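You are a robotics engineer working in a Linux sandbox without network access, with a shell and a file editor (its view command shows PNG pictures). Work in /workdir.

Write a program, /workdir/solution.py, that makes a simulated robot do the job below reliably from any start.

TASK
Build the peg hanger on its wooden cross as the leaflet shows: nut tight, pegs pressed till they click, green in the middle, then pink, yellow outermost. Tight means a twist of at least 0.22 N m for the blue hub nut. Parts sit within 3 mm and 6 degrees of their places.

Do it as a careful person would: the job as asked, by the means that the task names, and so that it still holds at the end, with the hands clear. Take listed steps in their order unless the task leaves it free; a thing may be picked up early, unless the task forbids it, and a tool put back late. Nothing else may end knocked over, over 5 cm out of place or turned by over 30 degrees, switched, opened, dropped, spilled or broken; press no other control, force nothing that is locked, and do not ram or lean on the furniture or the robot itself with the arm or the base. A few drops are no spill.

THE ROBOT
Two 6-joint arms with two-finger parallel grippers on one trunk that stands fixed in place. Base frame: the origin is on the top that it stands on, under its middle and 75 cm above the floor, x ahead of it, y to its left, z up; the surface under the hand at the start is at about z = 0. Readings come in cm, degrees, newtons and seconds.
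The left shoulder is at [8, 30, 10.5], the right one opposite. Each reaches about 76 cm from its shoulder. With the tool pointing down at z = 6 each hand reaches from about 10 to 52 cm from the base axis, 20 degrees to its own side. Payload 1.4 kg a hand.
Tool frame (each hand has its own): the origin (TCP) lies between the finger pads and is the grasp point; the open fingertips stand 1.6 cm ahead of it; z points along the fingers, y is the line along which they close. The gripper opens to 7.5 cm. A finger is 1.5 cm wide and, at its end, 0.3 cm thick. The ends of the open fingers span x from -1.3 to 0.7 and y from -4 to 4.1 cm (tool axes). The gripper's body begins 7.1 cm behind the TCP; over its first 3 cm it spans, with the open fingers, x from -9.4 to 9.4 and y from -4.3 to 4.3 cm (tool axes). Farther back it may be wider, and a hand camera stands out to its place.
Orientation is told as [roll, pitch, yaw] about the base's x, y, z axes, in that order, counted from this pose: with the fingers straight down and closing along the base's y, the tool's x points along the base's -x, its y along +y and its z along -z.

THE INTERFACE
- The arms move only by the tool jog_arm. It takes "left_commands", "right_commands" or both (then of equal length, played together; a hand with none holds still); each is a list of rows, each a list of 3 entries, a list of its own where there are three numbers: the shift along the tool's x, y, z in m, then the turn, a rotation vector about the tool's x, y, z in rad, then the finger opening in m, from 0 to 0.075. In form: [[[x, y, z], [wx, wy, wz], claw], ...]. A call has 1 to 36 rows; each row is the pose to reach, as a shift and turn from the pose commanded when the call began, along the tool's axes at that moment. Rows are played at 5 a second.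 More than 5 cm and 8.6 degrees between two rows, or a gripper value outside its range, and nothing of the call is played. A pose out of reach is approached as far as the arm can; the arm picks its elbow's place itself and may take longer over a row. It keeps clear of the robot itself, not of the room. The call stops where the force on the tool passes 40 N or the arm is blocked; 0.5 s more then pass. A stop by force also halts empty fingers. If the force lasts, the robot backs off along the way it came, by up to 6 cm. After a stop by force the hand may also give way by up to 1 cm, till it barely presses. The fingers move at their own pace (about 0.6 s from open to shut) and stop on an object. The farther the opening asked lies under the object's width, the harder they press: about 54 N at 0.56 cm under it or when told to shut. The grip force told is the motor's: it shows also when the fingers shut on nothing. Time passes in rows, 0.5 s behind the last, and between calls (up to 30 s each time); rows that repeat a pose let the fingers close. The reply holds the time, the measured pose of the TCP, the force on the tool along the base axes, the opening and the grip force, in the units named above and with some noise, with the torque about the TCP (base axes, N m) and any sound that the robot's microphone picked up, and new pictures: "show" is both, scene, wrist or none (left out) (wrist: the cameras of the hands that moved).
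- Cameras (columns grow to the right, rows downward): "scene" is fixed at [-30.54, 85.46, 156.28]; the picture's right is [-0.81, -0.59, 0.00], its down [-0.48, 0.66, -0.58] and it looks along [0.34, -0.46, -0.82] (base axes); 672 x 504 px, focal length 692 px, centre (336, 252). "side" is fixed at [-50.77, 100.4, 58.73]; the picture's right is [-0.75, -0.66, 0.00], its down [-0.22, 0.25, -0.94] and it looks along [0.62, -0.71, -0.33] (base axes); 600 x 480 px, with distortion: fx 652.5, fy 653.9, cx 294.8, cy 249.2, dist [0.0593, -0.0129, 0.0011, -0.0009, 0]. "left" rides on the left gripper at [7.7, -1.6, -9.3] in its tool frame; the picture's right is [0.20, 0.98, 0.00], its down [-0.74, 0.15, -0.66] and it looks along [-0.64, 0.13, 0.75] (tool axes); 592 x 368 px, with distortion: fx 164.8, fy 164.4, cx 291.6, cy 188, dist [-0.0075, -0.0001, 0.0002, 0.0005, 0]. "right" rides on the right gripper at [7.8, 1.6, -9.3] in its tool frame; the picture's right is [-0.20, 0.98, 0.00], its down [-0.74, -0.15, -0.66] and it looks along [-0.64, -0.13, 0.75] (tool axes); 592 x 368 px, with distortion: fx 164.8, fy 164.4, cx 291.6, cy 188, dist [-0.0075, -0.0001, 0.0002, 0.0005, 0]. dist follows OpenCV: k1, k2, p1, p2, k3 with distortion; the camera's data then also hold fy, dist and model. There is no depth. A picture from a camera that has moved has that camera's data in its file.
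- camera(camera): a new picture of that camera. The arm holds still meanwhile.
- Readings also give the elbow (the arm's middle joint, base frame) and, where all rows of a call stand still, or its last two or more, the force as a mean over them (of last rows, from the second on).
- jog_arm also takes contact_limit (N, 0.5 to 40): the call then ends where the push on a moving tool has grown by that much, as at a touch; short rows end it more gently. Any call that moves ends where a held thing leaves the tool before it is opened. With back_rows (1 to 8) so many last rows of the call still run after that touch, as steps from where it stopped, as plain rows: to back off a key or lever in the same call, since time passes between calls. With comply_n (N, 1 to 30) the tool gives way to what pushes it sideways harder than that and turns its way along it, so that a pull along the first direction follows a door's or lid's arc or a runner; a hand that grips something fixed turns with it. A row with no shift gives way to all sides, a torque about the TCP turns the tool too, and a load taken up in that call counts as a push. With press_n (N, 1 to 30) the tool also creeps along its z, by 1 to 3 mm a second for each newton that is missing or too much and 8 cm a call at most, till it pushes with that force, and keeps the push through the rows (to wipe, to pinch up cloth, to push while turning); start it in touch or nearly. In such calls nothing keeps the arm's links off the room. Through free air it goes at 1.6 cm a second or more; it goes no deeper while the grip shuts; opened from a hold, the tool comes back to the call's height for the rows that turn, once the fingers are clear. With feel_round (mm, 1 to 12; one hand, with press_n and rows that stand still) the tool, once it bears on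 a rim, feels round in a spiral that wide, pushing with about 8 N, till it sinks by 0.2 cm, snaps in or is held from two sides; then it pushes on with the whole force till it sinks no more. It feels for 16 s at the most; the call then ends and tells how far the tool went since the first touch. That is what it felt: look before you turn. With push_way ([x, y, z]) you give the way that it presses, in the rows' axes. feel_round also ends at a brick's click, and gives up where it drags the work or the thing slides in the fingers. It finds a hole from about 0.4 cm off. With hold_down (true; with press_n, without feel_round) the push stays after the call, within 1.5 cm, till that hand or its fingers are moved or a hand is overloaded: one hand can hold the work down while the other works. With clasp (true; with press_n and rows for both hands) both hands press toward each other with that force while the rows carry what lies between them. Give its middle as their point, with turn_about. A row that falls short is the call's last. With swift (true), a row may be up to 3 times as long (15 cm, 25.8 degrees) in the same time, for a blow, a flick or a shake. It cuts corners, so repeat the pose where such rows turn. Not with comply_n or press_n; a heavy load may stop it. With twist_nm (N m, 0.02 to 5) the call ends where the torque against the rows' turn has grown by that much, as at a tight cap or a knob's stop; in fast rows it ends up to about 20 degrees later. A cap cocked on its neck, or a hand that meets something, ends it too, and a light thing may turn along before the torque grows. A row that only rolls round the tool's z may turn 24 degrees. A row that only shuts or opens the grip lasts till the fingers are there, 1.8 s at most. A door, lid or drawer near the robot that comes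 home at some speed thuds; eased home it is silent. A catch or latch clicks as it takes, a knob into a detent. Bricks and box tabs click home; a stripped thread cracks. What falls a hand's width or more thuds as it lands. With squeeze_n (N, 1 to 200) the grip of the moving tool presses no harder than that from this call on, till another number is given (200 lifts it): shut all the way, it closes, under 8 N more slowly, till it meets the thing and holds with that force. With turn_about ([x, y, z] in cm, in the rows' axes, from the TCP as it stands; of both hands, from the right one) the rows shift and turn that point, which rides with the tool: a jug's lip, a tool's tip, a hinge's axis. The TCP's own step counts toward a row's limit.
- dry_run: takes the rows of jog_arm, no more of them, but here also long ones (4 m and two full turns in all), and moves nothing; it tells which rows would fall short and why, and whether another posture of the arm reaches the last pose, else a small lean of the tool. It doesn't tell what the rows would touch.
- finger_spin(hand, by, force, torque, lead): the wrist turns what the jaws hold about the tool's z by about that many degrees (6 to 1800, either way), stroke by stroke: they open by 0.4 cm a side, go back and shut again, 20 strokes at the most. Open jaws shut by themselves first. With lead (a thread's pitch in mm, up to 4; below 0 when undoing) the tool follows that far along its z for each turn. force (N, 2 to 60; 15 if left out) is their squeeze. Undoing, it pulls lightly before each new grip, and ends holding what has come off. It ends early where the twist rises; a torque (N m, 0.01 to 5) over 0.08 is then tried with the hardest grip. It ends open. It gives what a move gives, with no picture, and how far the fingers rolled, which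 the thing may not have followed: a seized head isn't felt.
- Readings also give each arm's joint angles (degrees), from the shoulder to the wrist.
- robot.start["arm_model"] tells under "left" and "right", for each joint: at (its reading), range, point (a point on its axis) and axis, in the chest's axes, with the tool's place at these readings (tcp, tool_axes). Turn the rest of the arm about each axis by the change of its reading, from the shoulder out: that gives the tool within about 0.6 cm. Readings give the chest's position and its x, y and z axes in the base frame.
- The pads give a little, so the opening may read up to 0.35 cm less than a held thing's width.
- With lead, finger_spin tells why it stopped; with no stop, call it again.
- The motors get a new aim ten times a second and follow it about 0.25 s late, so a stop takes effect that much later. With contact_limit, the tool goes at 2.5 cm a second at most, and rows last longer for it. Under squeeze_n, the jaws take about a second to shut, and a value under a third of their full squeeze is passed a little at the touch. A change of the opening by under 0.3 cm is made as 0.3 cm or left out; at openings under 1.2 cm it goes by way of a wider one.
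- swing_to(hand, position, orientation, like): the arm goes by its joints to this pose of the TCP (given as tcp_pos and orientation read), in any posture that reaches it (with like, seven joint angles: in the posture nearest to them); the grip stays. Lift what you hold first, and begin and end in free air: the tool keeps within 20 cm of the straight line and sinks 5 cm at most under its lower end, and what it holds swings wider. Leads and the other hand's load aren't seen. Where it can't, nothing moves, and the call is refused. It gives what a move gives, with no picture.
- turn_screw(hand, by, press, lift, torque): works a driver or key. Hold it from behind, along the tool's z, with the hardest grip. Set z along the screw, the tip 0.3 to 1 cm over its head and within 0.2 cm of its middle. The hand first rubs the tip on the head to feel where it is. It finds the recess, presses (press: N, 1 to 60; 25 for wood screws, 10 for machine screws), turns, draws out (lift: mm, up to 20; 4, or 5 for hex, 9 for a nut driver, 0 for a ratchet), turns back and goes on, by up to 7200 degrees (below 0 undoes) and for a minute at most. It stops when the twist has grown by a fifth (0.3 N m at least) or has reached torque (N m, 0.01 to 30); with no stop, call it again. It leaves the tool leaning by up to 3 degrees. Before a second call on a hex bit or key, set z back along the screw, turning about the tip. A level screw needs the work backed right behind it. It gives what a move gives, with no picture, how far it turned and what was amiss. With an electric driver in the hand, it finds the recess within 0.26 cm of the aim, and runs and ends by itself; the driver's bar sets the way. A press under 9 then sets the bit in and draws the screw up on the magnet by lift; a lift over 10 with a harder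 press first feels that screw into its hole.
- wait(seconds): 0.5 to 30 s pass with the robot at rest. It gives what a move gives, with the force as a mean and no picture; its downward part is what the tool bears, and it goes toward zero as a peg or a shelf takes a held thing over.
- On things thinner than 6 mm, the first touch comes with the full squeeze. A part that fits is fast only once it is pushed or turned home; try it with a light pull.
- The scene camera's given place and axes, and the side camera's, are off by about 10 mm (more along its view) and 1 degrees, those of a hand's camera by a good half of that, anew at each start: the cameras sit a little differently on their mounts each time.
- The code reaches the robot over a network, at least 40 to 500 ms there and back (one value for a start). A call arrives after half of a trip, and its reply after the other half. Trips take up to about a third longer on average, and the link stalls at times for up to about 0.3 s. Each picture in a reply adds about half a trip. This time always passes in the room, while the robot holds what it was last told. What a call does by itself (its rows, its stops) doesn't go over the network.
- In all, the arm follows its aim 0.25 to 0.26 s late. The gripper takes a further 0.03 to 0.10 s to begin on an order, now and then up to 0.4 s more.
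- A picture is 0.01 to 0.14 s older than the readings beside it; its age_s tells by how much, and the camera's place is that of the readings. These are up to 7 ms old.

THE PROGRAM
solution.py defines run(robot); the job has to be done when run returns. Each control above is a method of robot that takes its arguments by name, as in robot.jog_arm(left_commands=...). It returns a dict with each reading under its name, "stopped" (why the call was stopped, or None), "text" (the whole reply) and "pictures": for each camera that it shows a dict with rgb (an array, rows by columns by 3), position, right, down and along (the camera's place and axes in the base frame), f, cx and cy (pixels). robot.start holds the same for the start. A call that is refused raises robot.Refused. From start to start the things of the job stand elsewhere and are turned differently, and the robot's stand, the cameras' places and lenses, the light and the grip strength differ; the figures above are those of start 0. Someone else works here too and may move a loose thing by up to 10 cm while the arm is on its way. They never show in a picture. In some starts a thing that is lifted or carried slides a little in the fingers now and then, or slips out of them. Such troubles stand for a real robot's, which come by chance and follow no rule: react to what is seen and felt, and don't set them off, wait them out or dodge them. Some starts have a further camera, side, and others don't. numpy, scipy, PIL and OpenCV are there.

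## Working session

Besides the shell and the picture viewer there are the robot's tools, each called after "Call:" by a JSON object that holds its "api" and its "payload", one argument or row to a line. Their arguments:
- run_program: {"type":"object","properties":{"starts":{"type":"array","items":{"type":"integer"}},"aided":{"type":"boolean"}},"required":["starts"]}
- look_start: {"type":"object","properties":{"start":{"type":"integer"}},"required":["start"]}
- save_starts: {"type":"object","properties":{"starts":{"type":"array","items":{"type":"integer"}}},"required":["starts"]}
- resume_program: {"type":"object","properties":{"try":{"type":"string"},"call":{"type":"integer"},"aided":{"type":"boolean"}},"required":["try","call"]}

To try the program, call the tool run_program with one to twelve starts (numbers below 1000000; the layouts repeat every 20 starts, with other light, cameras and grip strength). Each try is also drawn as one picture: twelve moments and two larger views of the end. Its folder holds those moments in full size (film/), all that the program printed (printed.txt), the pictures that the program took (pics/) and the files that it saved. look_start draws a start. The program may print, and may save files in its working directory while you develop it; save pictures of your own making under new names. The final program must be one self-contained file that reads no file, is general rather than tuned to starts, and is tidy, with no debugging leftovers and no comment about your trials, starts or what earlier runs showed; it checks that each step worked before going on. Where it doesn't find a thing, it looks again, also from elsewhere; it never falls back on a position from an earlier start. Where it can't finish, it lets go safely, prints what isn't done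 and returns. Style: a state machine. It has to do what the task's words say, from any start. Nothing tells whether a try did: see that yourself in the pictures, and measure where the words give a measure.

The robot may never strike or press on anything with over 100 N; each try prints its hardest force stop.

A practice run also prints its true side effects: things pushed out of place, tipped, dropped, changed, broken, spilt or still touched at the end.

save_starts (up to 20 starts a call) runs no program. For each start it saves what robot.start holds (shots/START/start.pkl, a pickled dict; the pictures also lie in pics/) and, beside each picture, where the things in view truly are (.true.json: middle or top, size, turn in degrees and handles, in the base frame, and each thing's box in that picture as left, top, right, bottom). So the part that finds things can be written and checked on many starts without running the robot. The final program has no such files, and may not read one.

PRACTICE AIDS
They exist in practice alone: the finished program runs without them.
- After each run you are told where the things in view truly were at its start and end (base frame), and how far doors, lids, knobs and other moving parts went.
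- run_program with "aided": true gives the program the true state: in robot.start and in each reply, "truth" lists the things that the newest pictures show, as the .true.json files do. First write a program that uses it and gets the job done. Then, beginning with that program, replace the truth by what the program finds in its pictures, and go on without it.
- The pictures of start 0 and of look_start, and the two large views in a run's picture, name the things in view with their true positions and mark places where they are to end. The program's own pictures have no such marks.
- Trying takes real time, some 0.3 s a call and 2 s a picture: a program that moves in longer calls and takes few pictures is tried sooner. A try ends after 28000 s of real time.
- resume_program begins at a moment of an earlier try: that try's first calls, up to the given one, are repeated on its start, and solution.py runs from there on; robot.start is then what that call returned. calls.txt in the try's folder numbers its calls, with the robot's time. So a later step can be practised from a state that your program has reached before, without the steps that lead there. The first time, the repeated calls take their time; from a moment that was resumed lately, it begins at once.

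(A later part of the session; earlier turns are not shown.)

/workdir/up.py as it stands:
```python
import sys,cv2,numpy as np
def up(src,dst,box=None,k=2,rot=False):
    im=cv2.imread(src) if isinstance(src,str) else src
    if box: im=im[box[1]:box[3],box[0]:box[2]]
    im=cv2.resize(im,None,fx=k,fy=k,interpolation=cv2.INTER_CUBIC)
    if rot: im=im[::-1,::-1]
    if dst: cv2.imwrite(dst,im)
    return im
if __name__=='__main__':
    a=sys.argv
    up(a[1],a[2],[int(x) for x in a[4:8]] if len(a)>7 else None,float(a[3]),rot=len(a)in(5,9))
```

View /workdir/v/a.png

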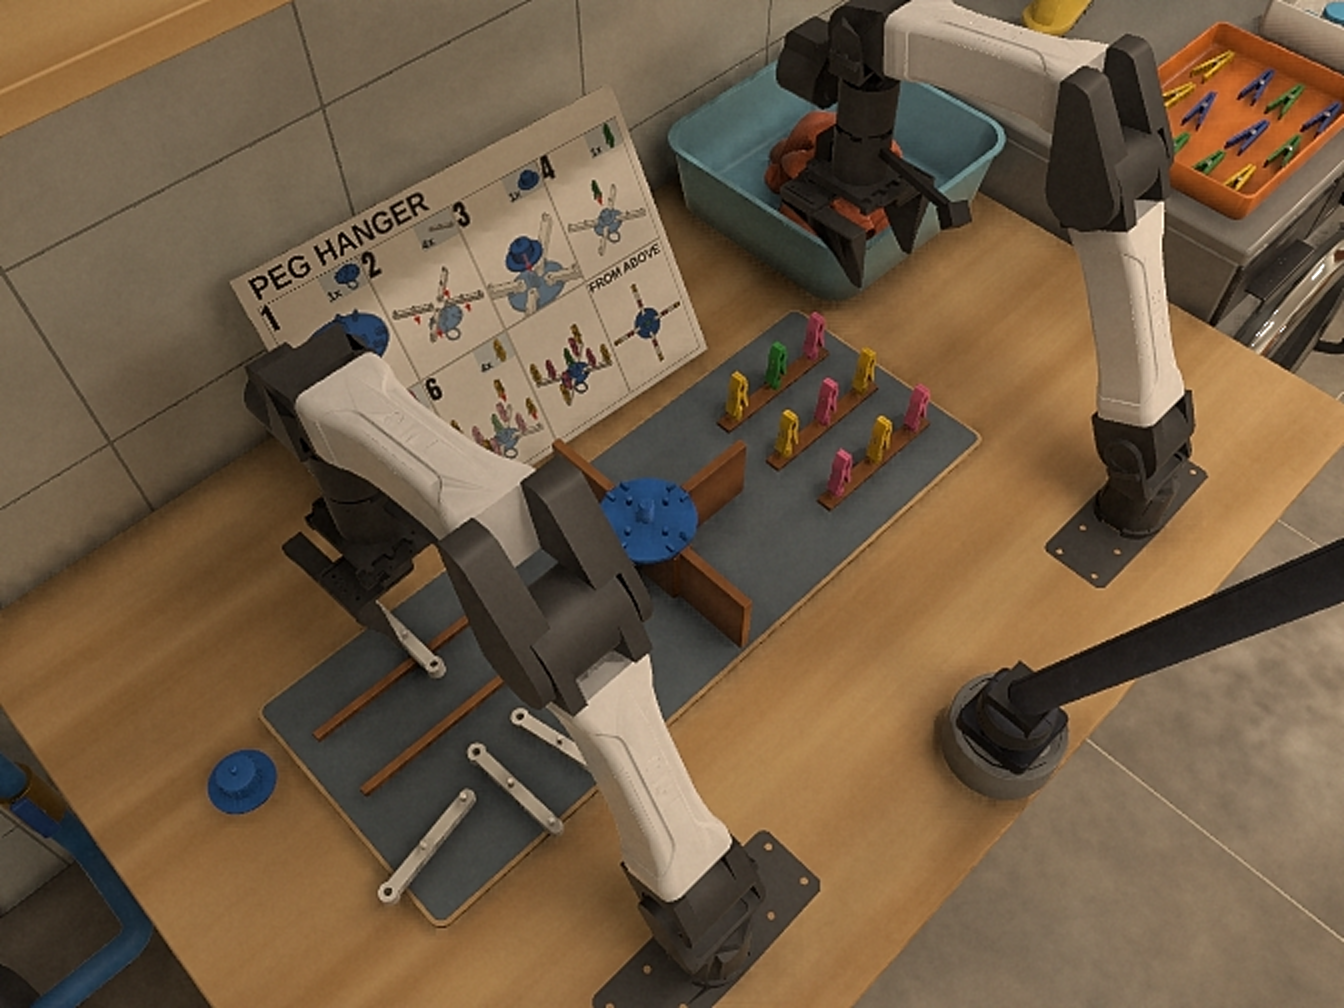

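View /workdir/v/c.png

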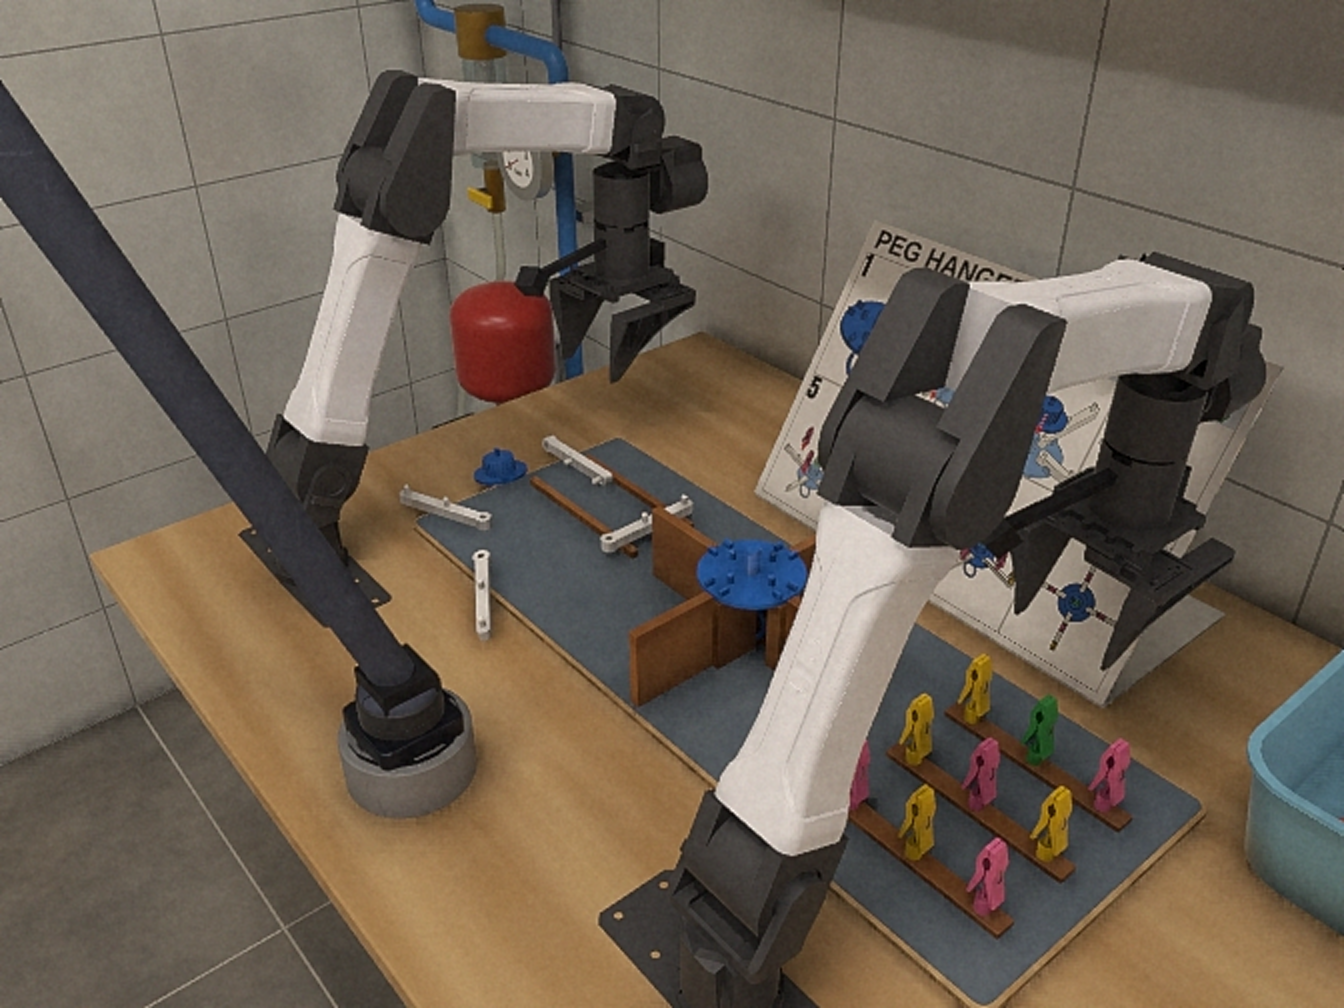

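```bash
cd /workdir; mkdir -p dev; cat > dev/x0.py <<'E'
import numpy as np, pickle
from scipy.spatial.transform import Rotation as Rot
R0=np.diag([-1.,1.,-1.])
def ori(rpy): return Rot.from_euler('xyz',rpy,degrees=True).as_matrix()@R0
class H:
    def __init__(s,robot,side):
        s.r=robot; s.side=side; s.last=robot.start; s.w=0.075; s.n=0
    def pose(s):
        return np.array(s.last[s.side+'_tcp_pos']), ori(s.last[s.side+'_orientation'])
    def go(s,p,rpy,w=None,step=3.0,show='none',**kw):
        if w is not None: s.w=w
        p0,Ra=s.pose(); Rb=ori(rpy)
        d=Ra.T@(np.array(p)-p0); rv=Rot.from_matrix(Ra.T@Rb).as_rotvec()
        n=max(1,int(np.ceil(max(np.linalg.norm(d)/step,np.degrees(np.linalg.norm(rv))/7))))
        rows=[[list(d*k/n/100),list(rv*k/n),s.w] for k in range(1,n+1)]
        s.last=s.r.jog_arm(**{s.side+'_commands':rows},show=show,**kw)
        print(s.side,'go',p,rpy,'->',s.last[s.side+'_tcp_pos'],s.last[s.side+'_orientation'],s.last[s.side+'_contact_force'],s.last['stopped'],s.last['time'])
        return s.last
    def snap(s,cam=None):
        r=s.r.camera(camera=cam or s.side)
        return r
E
cat dev/x0.py > solution.py; cat >> solution.py <<'E'
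def run(robot):
    L=H(robot,'left'); R=H(robot,'right')
    R.go([35,-20,24],[0,0,0])
    print(R.last['text'])
    R.go([36,-4,24],[0,-50,0]); r=R.snap(); print(r['text'], r.keys())
    R.go([46,-6,22],[0,-70,0]); R.snap()
    R.go([46,4,22],[0,-70,0]); R.snap()
    R.go([46,12,22],[0,-70,0]); R.snap()
    R.go([46,-6,16],[0,-70,0]); R.snap()
    R.go([46,4,16],[0,-70,0]); R.snap()
    R.go([46,12,16],[0,-70,0]); R.snap()
    R.go([36,4,18],[0,0,0]); R.snap()
    R.go([40,4,13],[0,0,0]); R.snap()
    R.go([43,4,12],[0,0,0]); R.snap()
    R.go([36,4,14],[0,0,0]); R.snap()
    R.go([36,-21,14],[0,0,0]); R.snap()
    R.go([31,-21,10.5],[0,0,0]); R.snap()
    R.go([31,-21,10.5],[0,0,60]); R.snap()
    L.go([42,31,7],[0,0,0]); L.snap()
    L.go([43,45,7],[0,0,0]); L.snap()
    L.go([30,25,7],[0,0,0]); L.snap()
    L.go([27,37,7],[0,0,0]); L.snap()
    L.go([30,33,18],[0,0,0]); L.snap()
    L.snap('scene')
E
```

```text
(no output)
```

Call:
{"api": "run_program", "payload": {
  "starts": [0],
  "aided": true
}}

```text
start 0: the program ran to its end; ended at 40 s after 40 calls; force stops 0; side effects: none; picture: runs/002_start0/film.png
truly, at the start (base frame, cm): white hanger arm middle [23.5, 37.0, 1.8], turned 17.0 degrees; white hanger arm middle [44.4, 22.4, 2.4], turned 170.0 degrees; white hanger arm middle [38.2, 31.0, 2.7], turned 0.0 degrees; white hanger arm middle [28.2, 24.8, 1.8], turned 97.0 degrees; blue hub nut middle [39.2, 45.8, 1.5], turned -36.0 degrees; green hanger peg middle [41.5, -21.0, 4.5], turned -90.0 degrees; pink hanger peg middle [27.5, -15.0, 4.5], turned -90.0 degrees; pink hanger peg middle [27.5, -27.0, 4.5], turned -90.0 degrees; pink hanger peg middle [34.5, -21.0, 4.5], turned -90.0 degrees; pink hanger peg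 middle [41.5, -27.0, 4.5], turned -90.0 degrees; yellow hanger peg middle [27.5, -21.0, 4.5], turned -90.0 degrees; yellow hanger peg middle [34.5, -15.0, 4.5], turned -90.0 degrees; yellow hanger peg middle [34.5, -27.0, 4.5], turned -90.0 degrees; yellow hanger peg middle [41.5, -15.0, 4.5], turned -90.0 degrees; blue hanger hub middle [35.0, 4.0, 5.9], turned -90.0 degrees; pale blue wash basin middle [58.0, -48.7, 5.0], turned -90.0 degrees
truly, at the end (base frame, cm): white hanger arm middle [23.5, 37.0, 1.8], turned 17.0 degrees; white hanger arm middle [44.4, 22.4, 2.4], turned 170.0 degrees; white hanger arm middle [38.2, 31.0, 2.7], turned 0.0 degrees; white hanger arm middle [28.2, 24.8, 1.8], turned 97.0 degrees; blue hub nut middle [39.2, 45.8, 1.5], turned -36.0 degrees; green hanger peg middle [41.5, -21.0, 4.5], turned -90.0 degrees; pink hanger peg middle [27.5, -15.0, 4.5], turned -90.0 degrees; pink hanger peg middle [27.5, -27.0, 4.5], turned -90.0 degrees; pink hanger peg middle [34.5, -21.0, 4.5], turned -90.0 degrees; pink hanger peg middle [41.5, -27.0, 4.5], turned -90.0 degrees; yellow hanger peg middle [27.5, -21.0, 4.5], turned -90.0 degrees; yellow hanger peg middle [34.5, -15.0, 4.5], turned -90.0 degrees; yellow hanger peg middle [34.5, -27.0, 4.5], turned -90.0 degrees; yellow hanger peg middle [41.5, -15.0, 4.5], turned -90.0 degrees; blue hanger hub middle [35.0, 4.0, 5.9], turned -90.0 degrees; peg hanger board middle [35.0, 4.0, 4.1], turned -90.0 degrees
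ht_torque: [-0.01, -0.07, 0.01]
right_width: 7.51
right_gripper_force: 0.1
right_joint angles: [4.7, 23.6, 0.0, 70.2, 87.7, 89.7, 4.6]
right_elbow: [18.51, -28.99, 34.7]
right hand out of reach, approached as far as the arm can: row 2 (row 2: joint 4 at its end (1 is at the shoulder); short by 0.9 cm and 0.0 degrees)
right joints allow a turn about the tool's z of: [110.0, -130.0]
chest position: [0.01, -0.01, 10.51]
chest axes: [[1.0, 0.0, 0.0], [0.0, 1.0, 0.0], [0.0, 0.0, 1.0]]
right go [36, -4, 24] [0, -50, 0] -> [35.75, -4.32, 24.06] [-0.4, -49.9, 0.1] [-0.3, -2.4, -2.4] None 3.7
taken dict_keys(['stopped', 'text', 'taken', 'truth', 'pictures'])
right go [46, -6, 22] [0, -70, 0] -> [46.03, -5.48, 22.63] [2.3, -70.9, -2.0] [-0.4, 0.8, 2.0] None 5.5
right go [46, 4, 22] [0, -70, 0] -> [46.15, 3.67, 21.67] [-1.5, -69.9, 1.5] [-2.4, -4.7, -2.0] None 7.6
right go [46, 12, 22] [0, -70, 0] -> [45.99, 11.98, 21.9] [0.0, -69.6, 0.2] [-3.3, -5.8, -2.7] None 9.3
right go [46, -6, 16] [0, -70, 0] -> [46.15, -5.68, 15.99] [-0.3, -69.9, -0.1] [2.0, 2.9, 0.0] None 11.7
right go [46, 4, 16] [0, -70, 0] -> [45.94, 3.69, 16.06] [0.9, -70.2, -0.4] [-3.6, -4.1, -1.3] None 13.6
right go [46, 12, 16] [0, -70, 0] -> [46.05, 11.91, 15.98] [-0.1, -70.1, -0.2] [-2.4, -4.5, -1.0] None 15.3
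right go [36, 4, 18] [0, 0, 0] -> [41.21, 8.37, 16.95] [-0.5, -38.4, 0.2] [-0.8, -0.8, -0.3] None 17.5
right go [40, 4, 13] [0, 0, 0] -> [41.15, 8.17, 16.4] [-0.6, -36.7, 0.4] [-1.8, -3.1, -0.2] None 18.9
right go [43, 4, 12] [0, 0, 0] -> [41.19, 7.99, 16.04] [-0.7, -35.8, 0.2] [-0.4, 1.1, -0.7] None 20.2
right go [36, 4, 14] [0, 0, 0] -> [40.89, 7.74, 16.09] [-0.1, -34.3, 0.0] [0.3, 0.1, -0.1] None 21.5
right go [36, -21, 14] [0, 0, 0] -> [35.96, -20.97, 13.85] [-0.2, 0.1, -0.2] [3.6, 1.2, 1.9] None 24.5
right go [31, -21, 10.5] [0, 0, 0] -> [31.02, -21.17, 10.62] [0.1, 0.5, 0.2] [2.3, -0.1, 1.0] None 26.0
right go [31, -21, 10.5] [0, 0, 60] -> [30.97, -20.97, 10.47] [0.2, -0.1, 59.3] [0.7, 1.6, 1.0] None 29.0
left go [42, 31, 7] [0, 0, 0] -> [42.08, 30.88, 7.2] [-0.1, -0.2, 0.0] [0.1, 0.1, 0.7] None 30.5
left go [43, 45, 7] [0, 0, 0] -> [42.93, 45.17, 6.82] [0.2, -0.1, 0.0] [-3.8, -2.1, -1.3] None 32.6
left go [30, 25, 7] [0, 0, 0] -> [29.91, 25.03, 7.0] [-0.1, 0.5, 0.0] [2.4, -0.3, 0.5] None 35.4
left go [27, 37, 7] [0, 0, 0] -> [27.06, 36.69, 7.0] [0.0, 0.0, -0.1] [3.4, 0.5, 0.4] None 37.4
left go [30, 33, 18] [0, 0, 0] -> [29.83, 33.26, 17.93] [0.0, -0.5, 0.0] [-3.4, 0.2, -3.5] None 39.3
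```

```bash
cd /workdir; ls runs/002_start0 runs/002_start0/*/; cat runs/002_start0/calls.txt | cut -c1-250; head -30 runs/002_start0/printed.txt
```

```text
runs/002_start0:
calls.txt
film
film.png
pics
printed.txt
solution.py

runs/002_start0/film/:
00_0s.png
01_6s.png
02_6s.png
03_12s.png
04_18s.png
05_25s.png
06_25s.png
07_31s.png
08_36s.png
09_40s.png
10_40s.png
11_40s.png

runs/002_start0/pics/:
000_left.json
000_left.png
000_right.json
000_right.png
000_scene.json
000_scene.png
000_side.json
000_side.png
003_right.json
003_right.png
006_right.json
006_right.png
008_right.json
008_right.png
010_right.json
010_right.png
013_right.json
013_right.png
015_right.json
015_right.png
017_right.json
017_right.png
020_right.json
020_right.png
022_right.json
022_right.png
024_right.json
024_right.png
026_right.json
026_right.png
029_right.json
029_right.png
031_right.json
031_right.png
033_right.json
033_right.png
036_left.json
036_left.png
038_left.json
038_left.png
040_left.json
040_left.png
043_left.json
043_left.png
045_left.json
045_left.png
046_scene.json
046_scene.png
1 1.1 s jog_arm
2 3.7 s jog_arm
3 3.9 s camera
4 5.5 s jog_arm
5 5.8 s camera
6 7.6 s jog_arm
7 7.8 s camera
8 9.3 s jog_arm
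9 9.5 s camera
10 11.7 s jog_arm
11 11.9 s camera
12 13.6 s jog_arm
13 13.8 s camera
14 15.3 s jog_arm
15 15.5 s camera
16 17.5 s jog_arm
17 17.7 s camera
18 18.9 s jog_arm
19 19.2 s camera
20 20.2 s jog_arm
21 20.4 s camera
22 21.5 s jog_arm
23 21.7 s camera
24 24.5 s jog_arm
25 24.8 s camera
26 26.0 s jog_arm
27 26.3 s camera
28 29.0 s jog_arm
29 29.2 s camera
30 30.5 s jog_arm
31 30.8 s camera
32 32.6 s jog_arm
33 32.9 s camera
34 35.4 s jog_arm
35 35.6 s camera
36 37.4 s jog_arm
37 37.7 s camera
38 39.3 s jog_arm
39 39.5 s camera
40 39.9 s camera
right go [35, -20, 24] [0, 0, 0] -> [38.27, -26.9, 15.19] [0.2, 1.4, 0.1] [-0.7, -0.1, -0.9] None 1.1
time: 1.1
left_tcp_pos: [39.68, 29.67, 11.72]
left_orientation: [-0.2, 0.8, 0.0]
left_contact_force: [0.0, 0.1, 0.6]
left_torque: [0.01, -0.02, -0.02]
left_width: 7.51
left_gripper_force: 0.1
left_joint angles: [0.4, 25.2, 0.0, 75.7, 80.0, 89.8, 0.4]
left_elbow: [19.19, 29.9, 34.4]
right_tcp_pos: [38.27, -26.9, 15.19]
right_orientation: [0.2, 1.4, 0.1]
right_contact_force: [-0.7, -0.1, -0.9]
right_torque: [-0.01, -0.07, 0.01]
right_width: 7.51
right_gripper_force: 0.1
right_joint angles: [4.7, 23.6, 0.0, 70.2, 87.7, 89.7, 4.6]
right_elbow: [18.51, -28.99, 34.7]
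right hand out of reach, approached as far as the arm can: row 2 (row 2: joint 4 at its end (1 is at the shoulder); short by 0.9 cm and 0.0 degrees)
right joints allow a turn about the tool's z of: [110.0, -130.0]
chest position: [0.01, -0.01, 10.51]
chest axes: [[1.0, 0.0, 0.0], [0.0, 1.0, 0.0], [0.0, 0.0, 1.0]]
right go [36, -4, 24] [0, -50, 0] -> [35.75, -4.32, 24.06] [-0.4, -49.9, 0.1] [-0.3, -2.4, -2.4] None 3.7
taken dict_keys(['stopped', 'text', 'taken', 'truth', 'pictures'])
right go [46, -6, 22] [0, -70, 0] -> [46.03, -5.48, 22.63] [2.3, -70.9, -2.0] [-0.4, 0.8, 2.0] None 5.5
right go [46, 4, 22] [0, -70, 0] -> [46.15, 3.67, 21.67] [-1.5, -69.9, 1.5] [-2.4, -4.7, -2.0] None 7.6
right go [46, 12, 22] [0, -70, 0] -> [45.99, 11.98, 21.9] [0.0, -69.6, 0.2] [-3.3, -5.8, -2.7] None 9.3
right go [46, -6, 16] [0, -70, 0] -> [46.15, -5.68, 15.99] [-0.3, -69.9, -0.1] [2.0, 2.9, 0.0] None 11.7
right go [46, 4, 16] [0, -70, 0] -> [45.94, 3.69, 16.06] [0.9, -70.2, -0.4] [-3.6, -4.1, -1.3] None 13.6
right go [46, 12, 16] [0, -70, 0] -> [46.05, 11.91, 15.98] [-0.1, -70.1, -0.2] [-2.4, -4.5, -1.0] None 15.3
```

View /workdir/runs/002_start0/film.png

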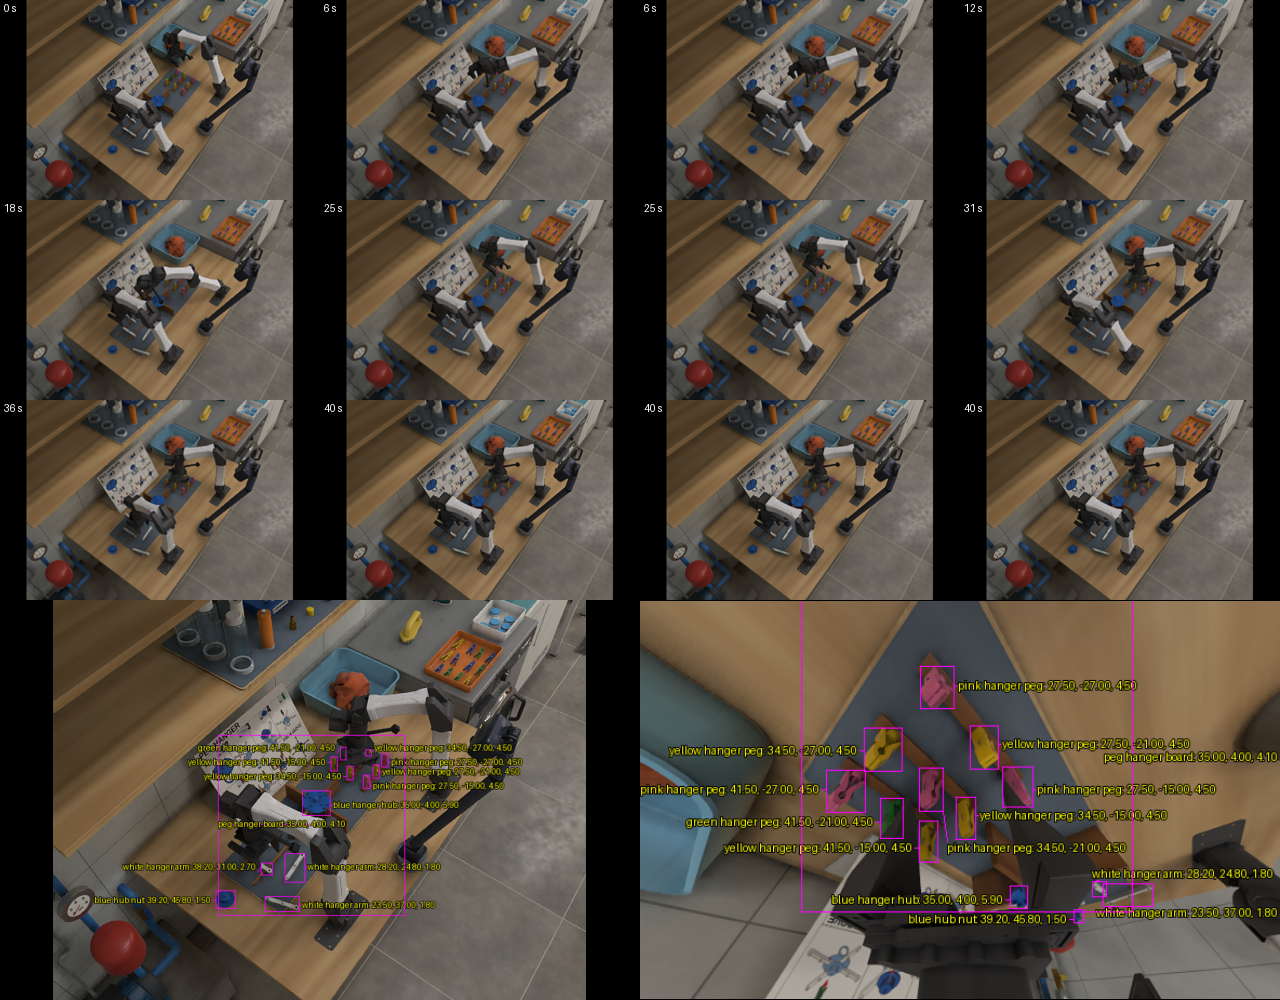

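```bash
cd /workdir; P=runs/002_start0/pics; python3 - <<'E'
from up import up
import numpy as np,cv2
P='runs/002_start0/pics/'
a=[up(P+n+'_right.png',None,None,2,True) for n in ['006','008','010']]
cv2.imwrite('v/a.png',np.vstack(a[:2]))
a=[up(P+n+'_right.png',None,None,2,True) for n in ['013','015','017']]
cv2.imwrite('v/b.png',np.vstack(a[:2]))
E
```

```text
(no output)
```

View /workdir/v/a.png

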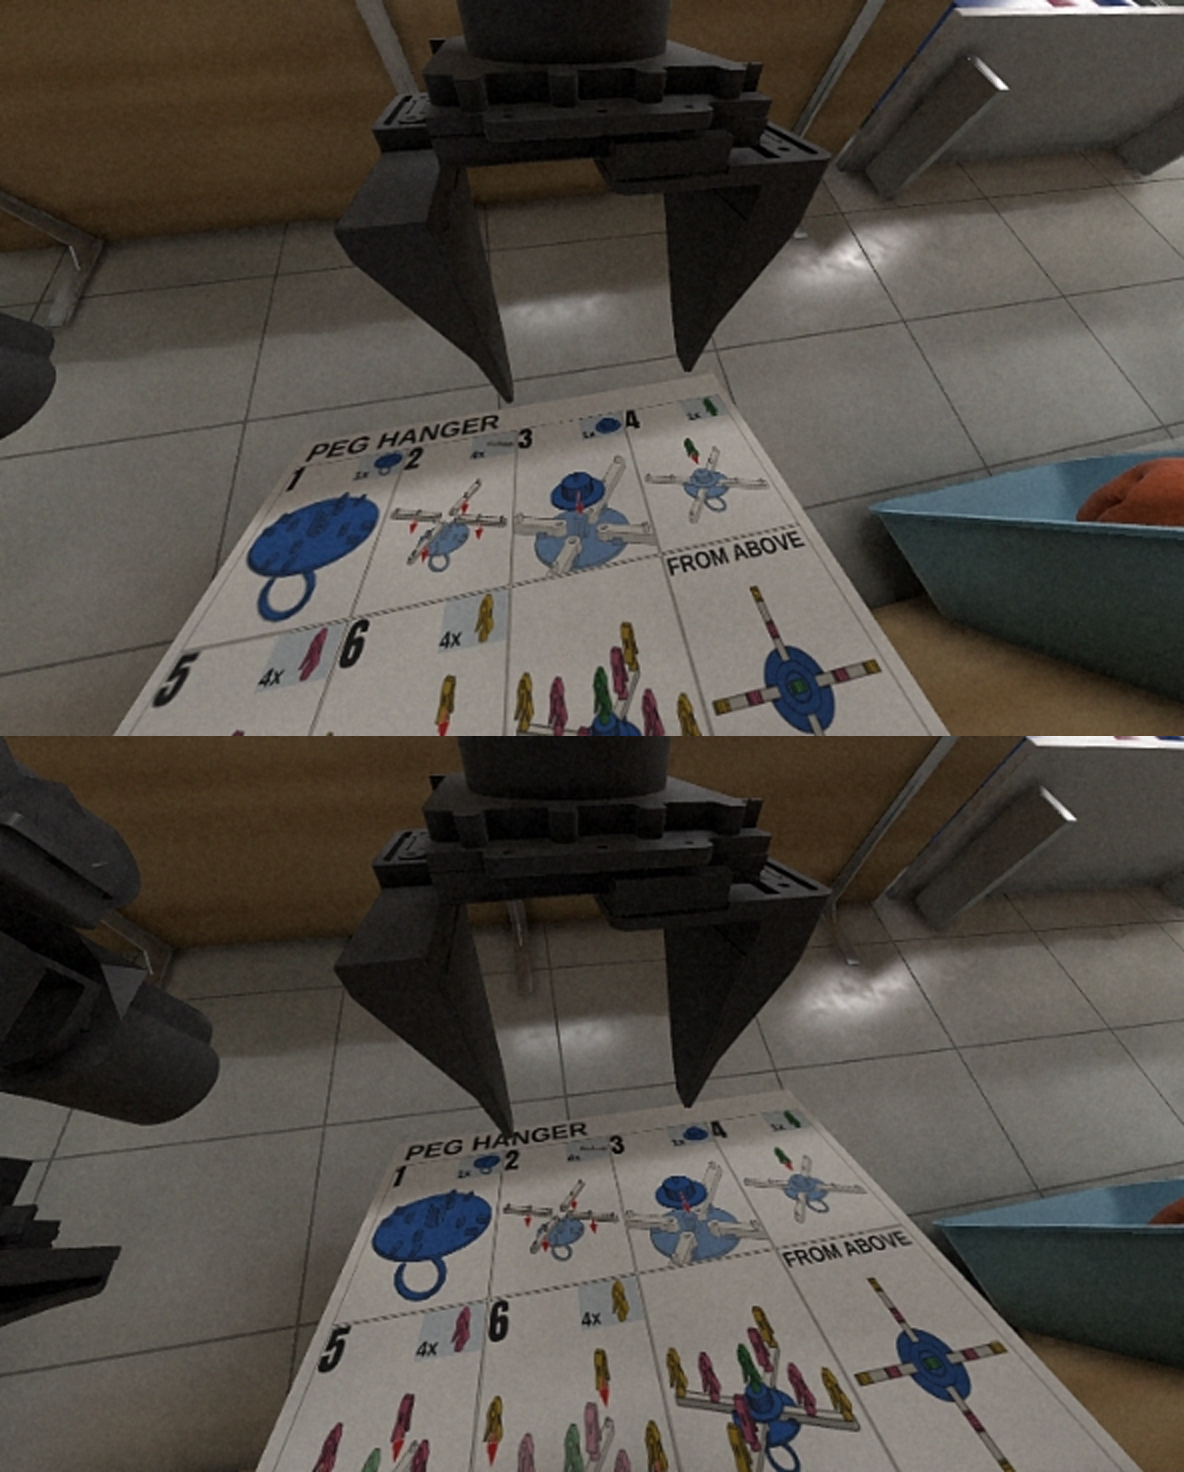

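```bash
cd /workdir; python3 - <<'E'
from up import up
import numpy as np,cv2
P='runs/002_start0/pics/'
a=[up(P+n+'_right.png',None,(100,0,500,230),3,True) for n in ['020','026']]
cv2.imwrite('v/a.png',np.vstack(a[:2]))
a=[up(P+n+'_left.png',None,(150,0,450,220),3,True) for n in ['036','038','040','043']]
cv2.imwrite('v/b.png',np.vstack([np.hstack(a[:2]),np.hstack(a[2:])]))
E
```

```text
(no output)
```

View /workdir/v/a.png

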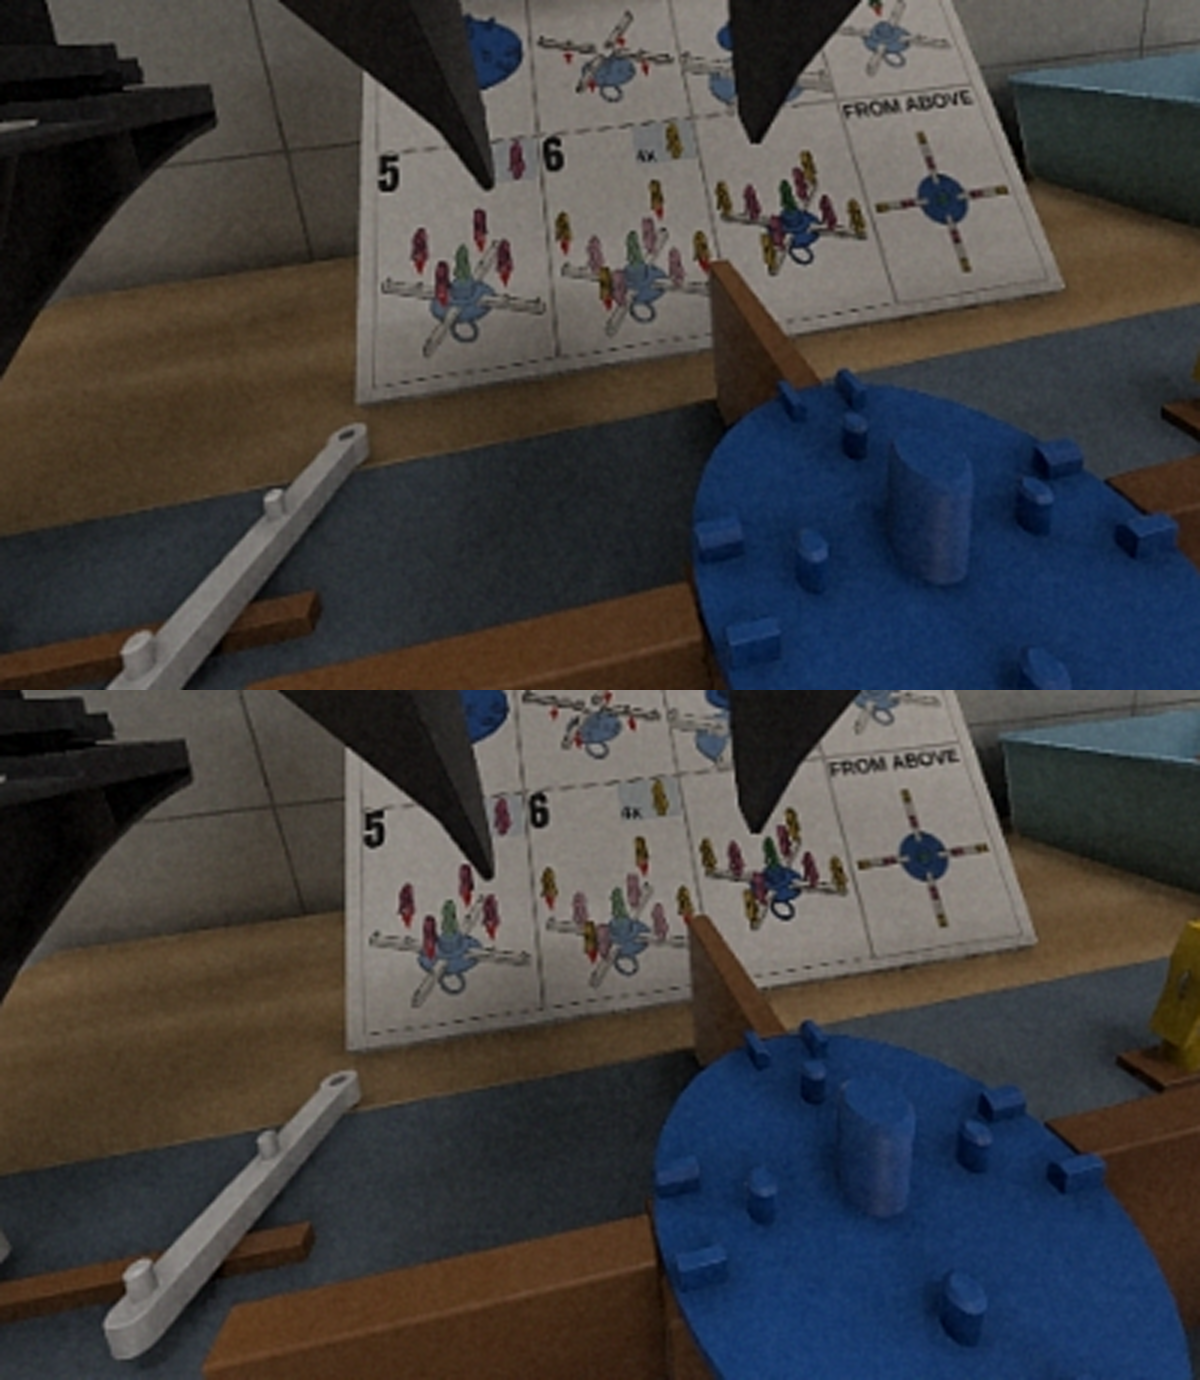

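View /workdir/v/b.png

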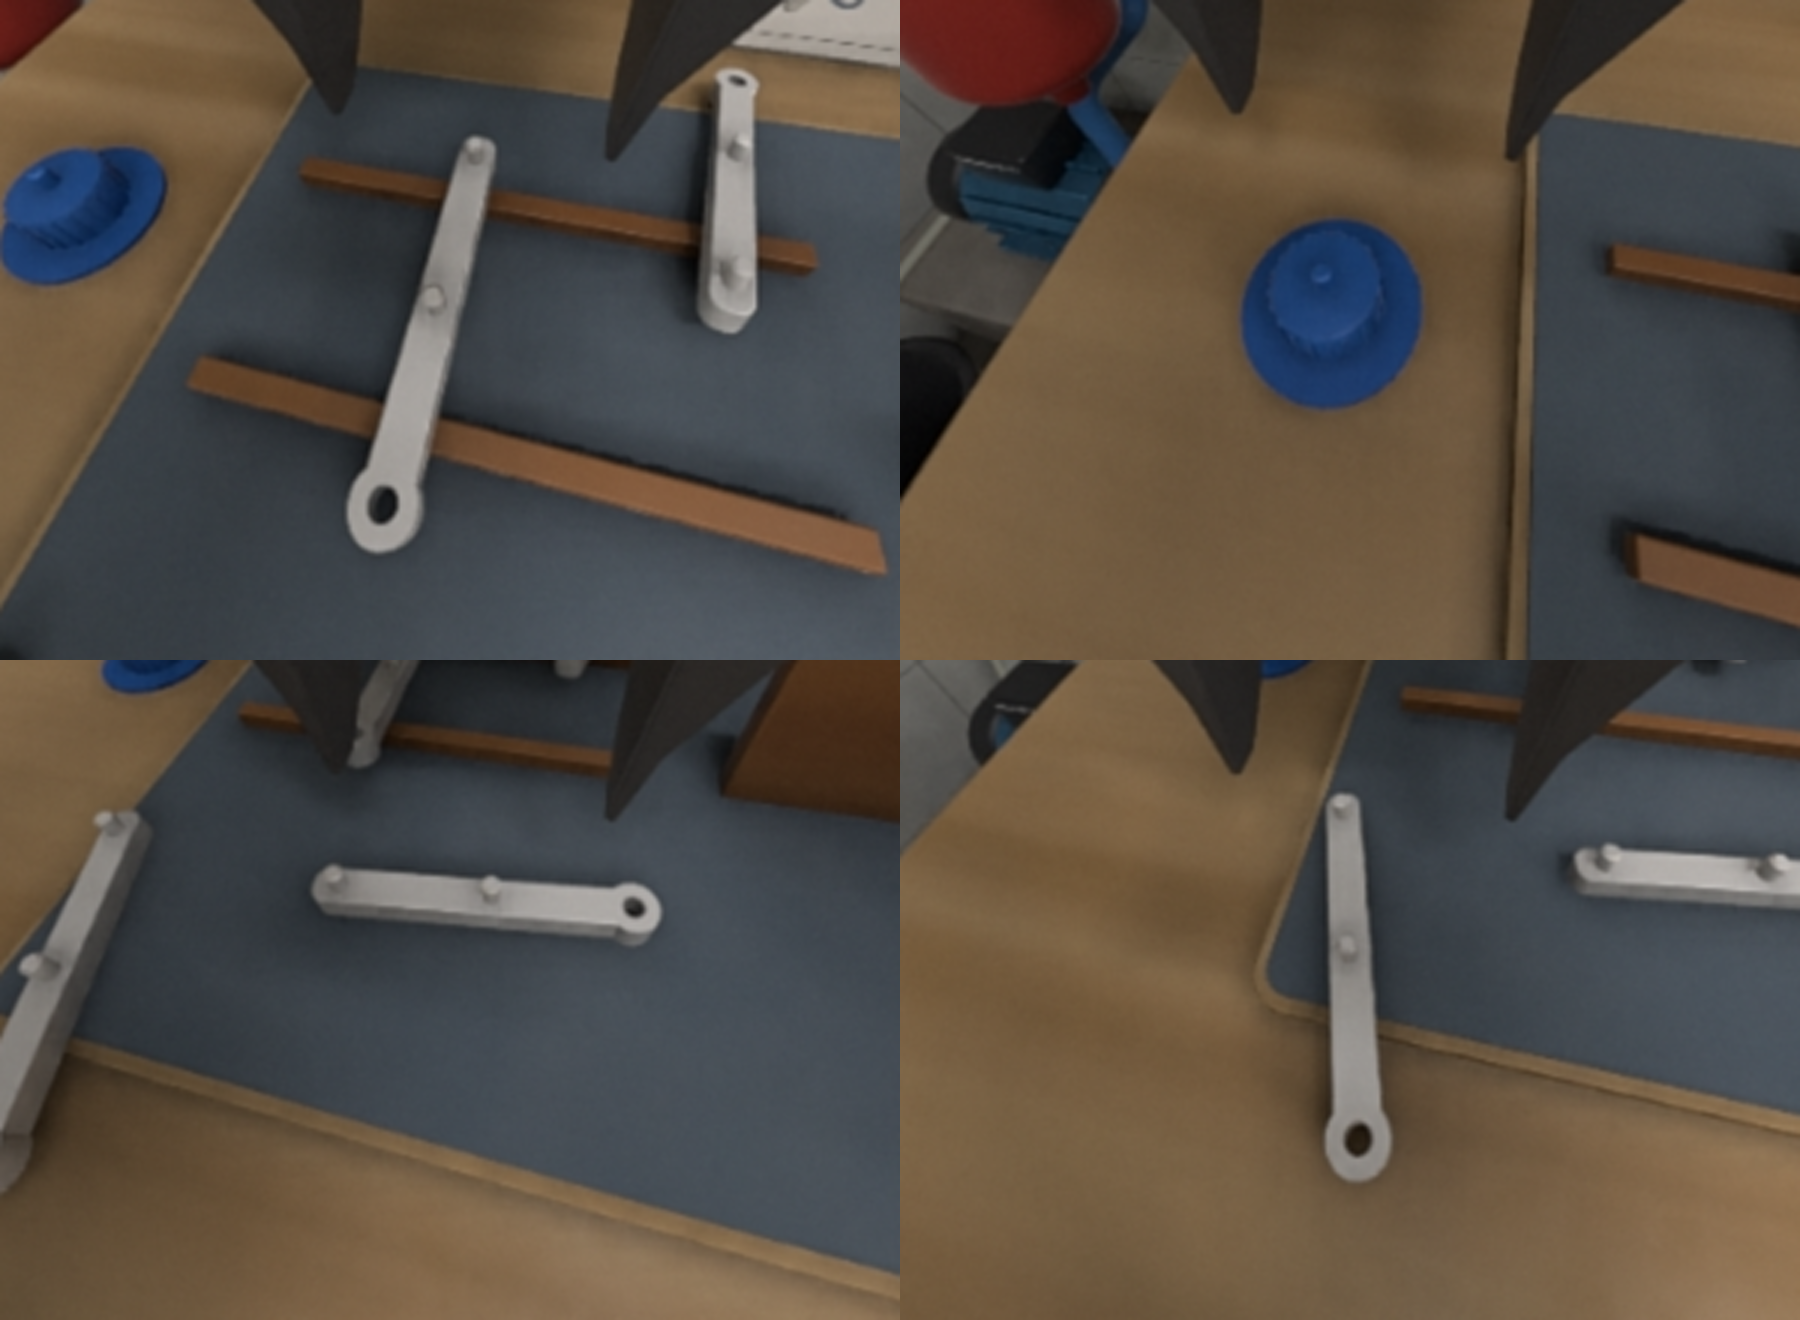

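```bash
cd /workdir; python3 - <<'E'
from up import up
import numpy as np,cv2
P='runs/002_start0/pics/'
a=[up(P+n+'_right.png',None,(130,0,480,240),3,True) for n in ['029','031','033']]
cv2.imwrite('v/a.png',np.vstack(a[1:]))
E
```

```text
(no output)
```

View /workdir/v/a.png

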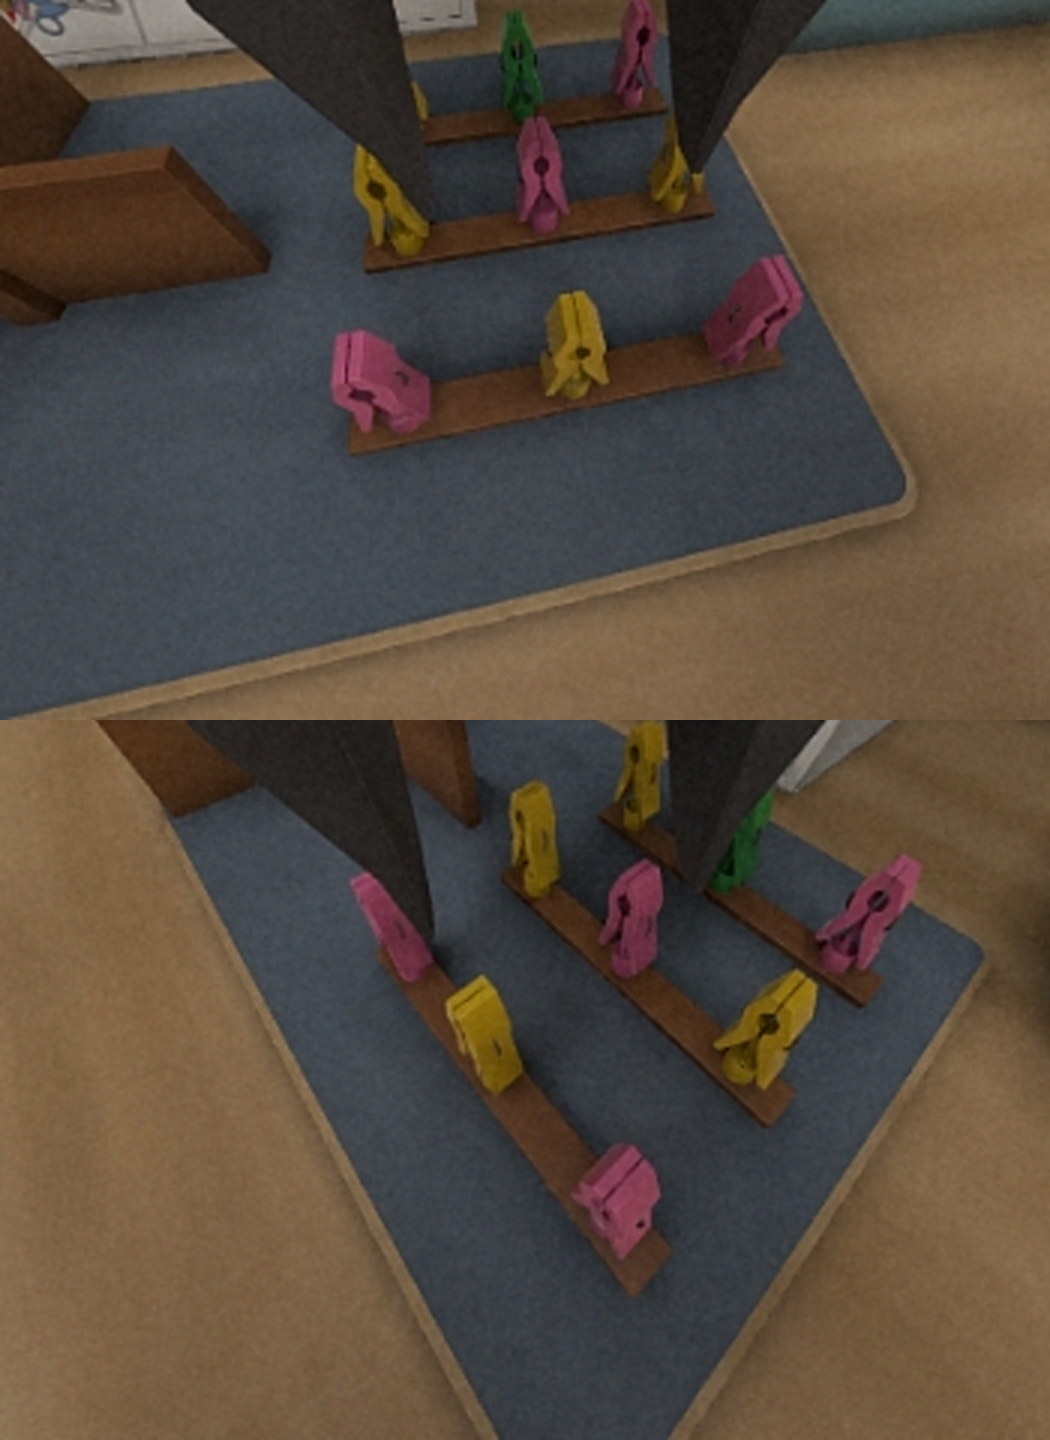

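```bash
cd /workdir; python3 - <<'E'
import numpy as np,cv2
for c in ['left','right']:
    a=[cv2.resize(cv2.imread(f'shots/{s}/pics/000_{c}.png')[:260],None,fx=0.66,fy=0.66,interpolation=cv2.INTER_AREA) for s in range(20)]
    cv2.imwrite(f'v/{c}.png',np.vstack([np.hstack(a[i:i+4]) for i in range(0,20,4)]))
E
```

```text
(no output)
```

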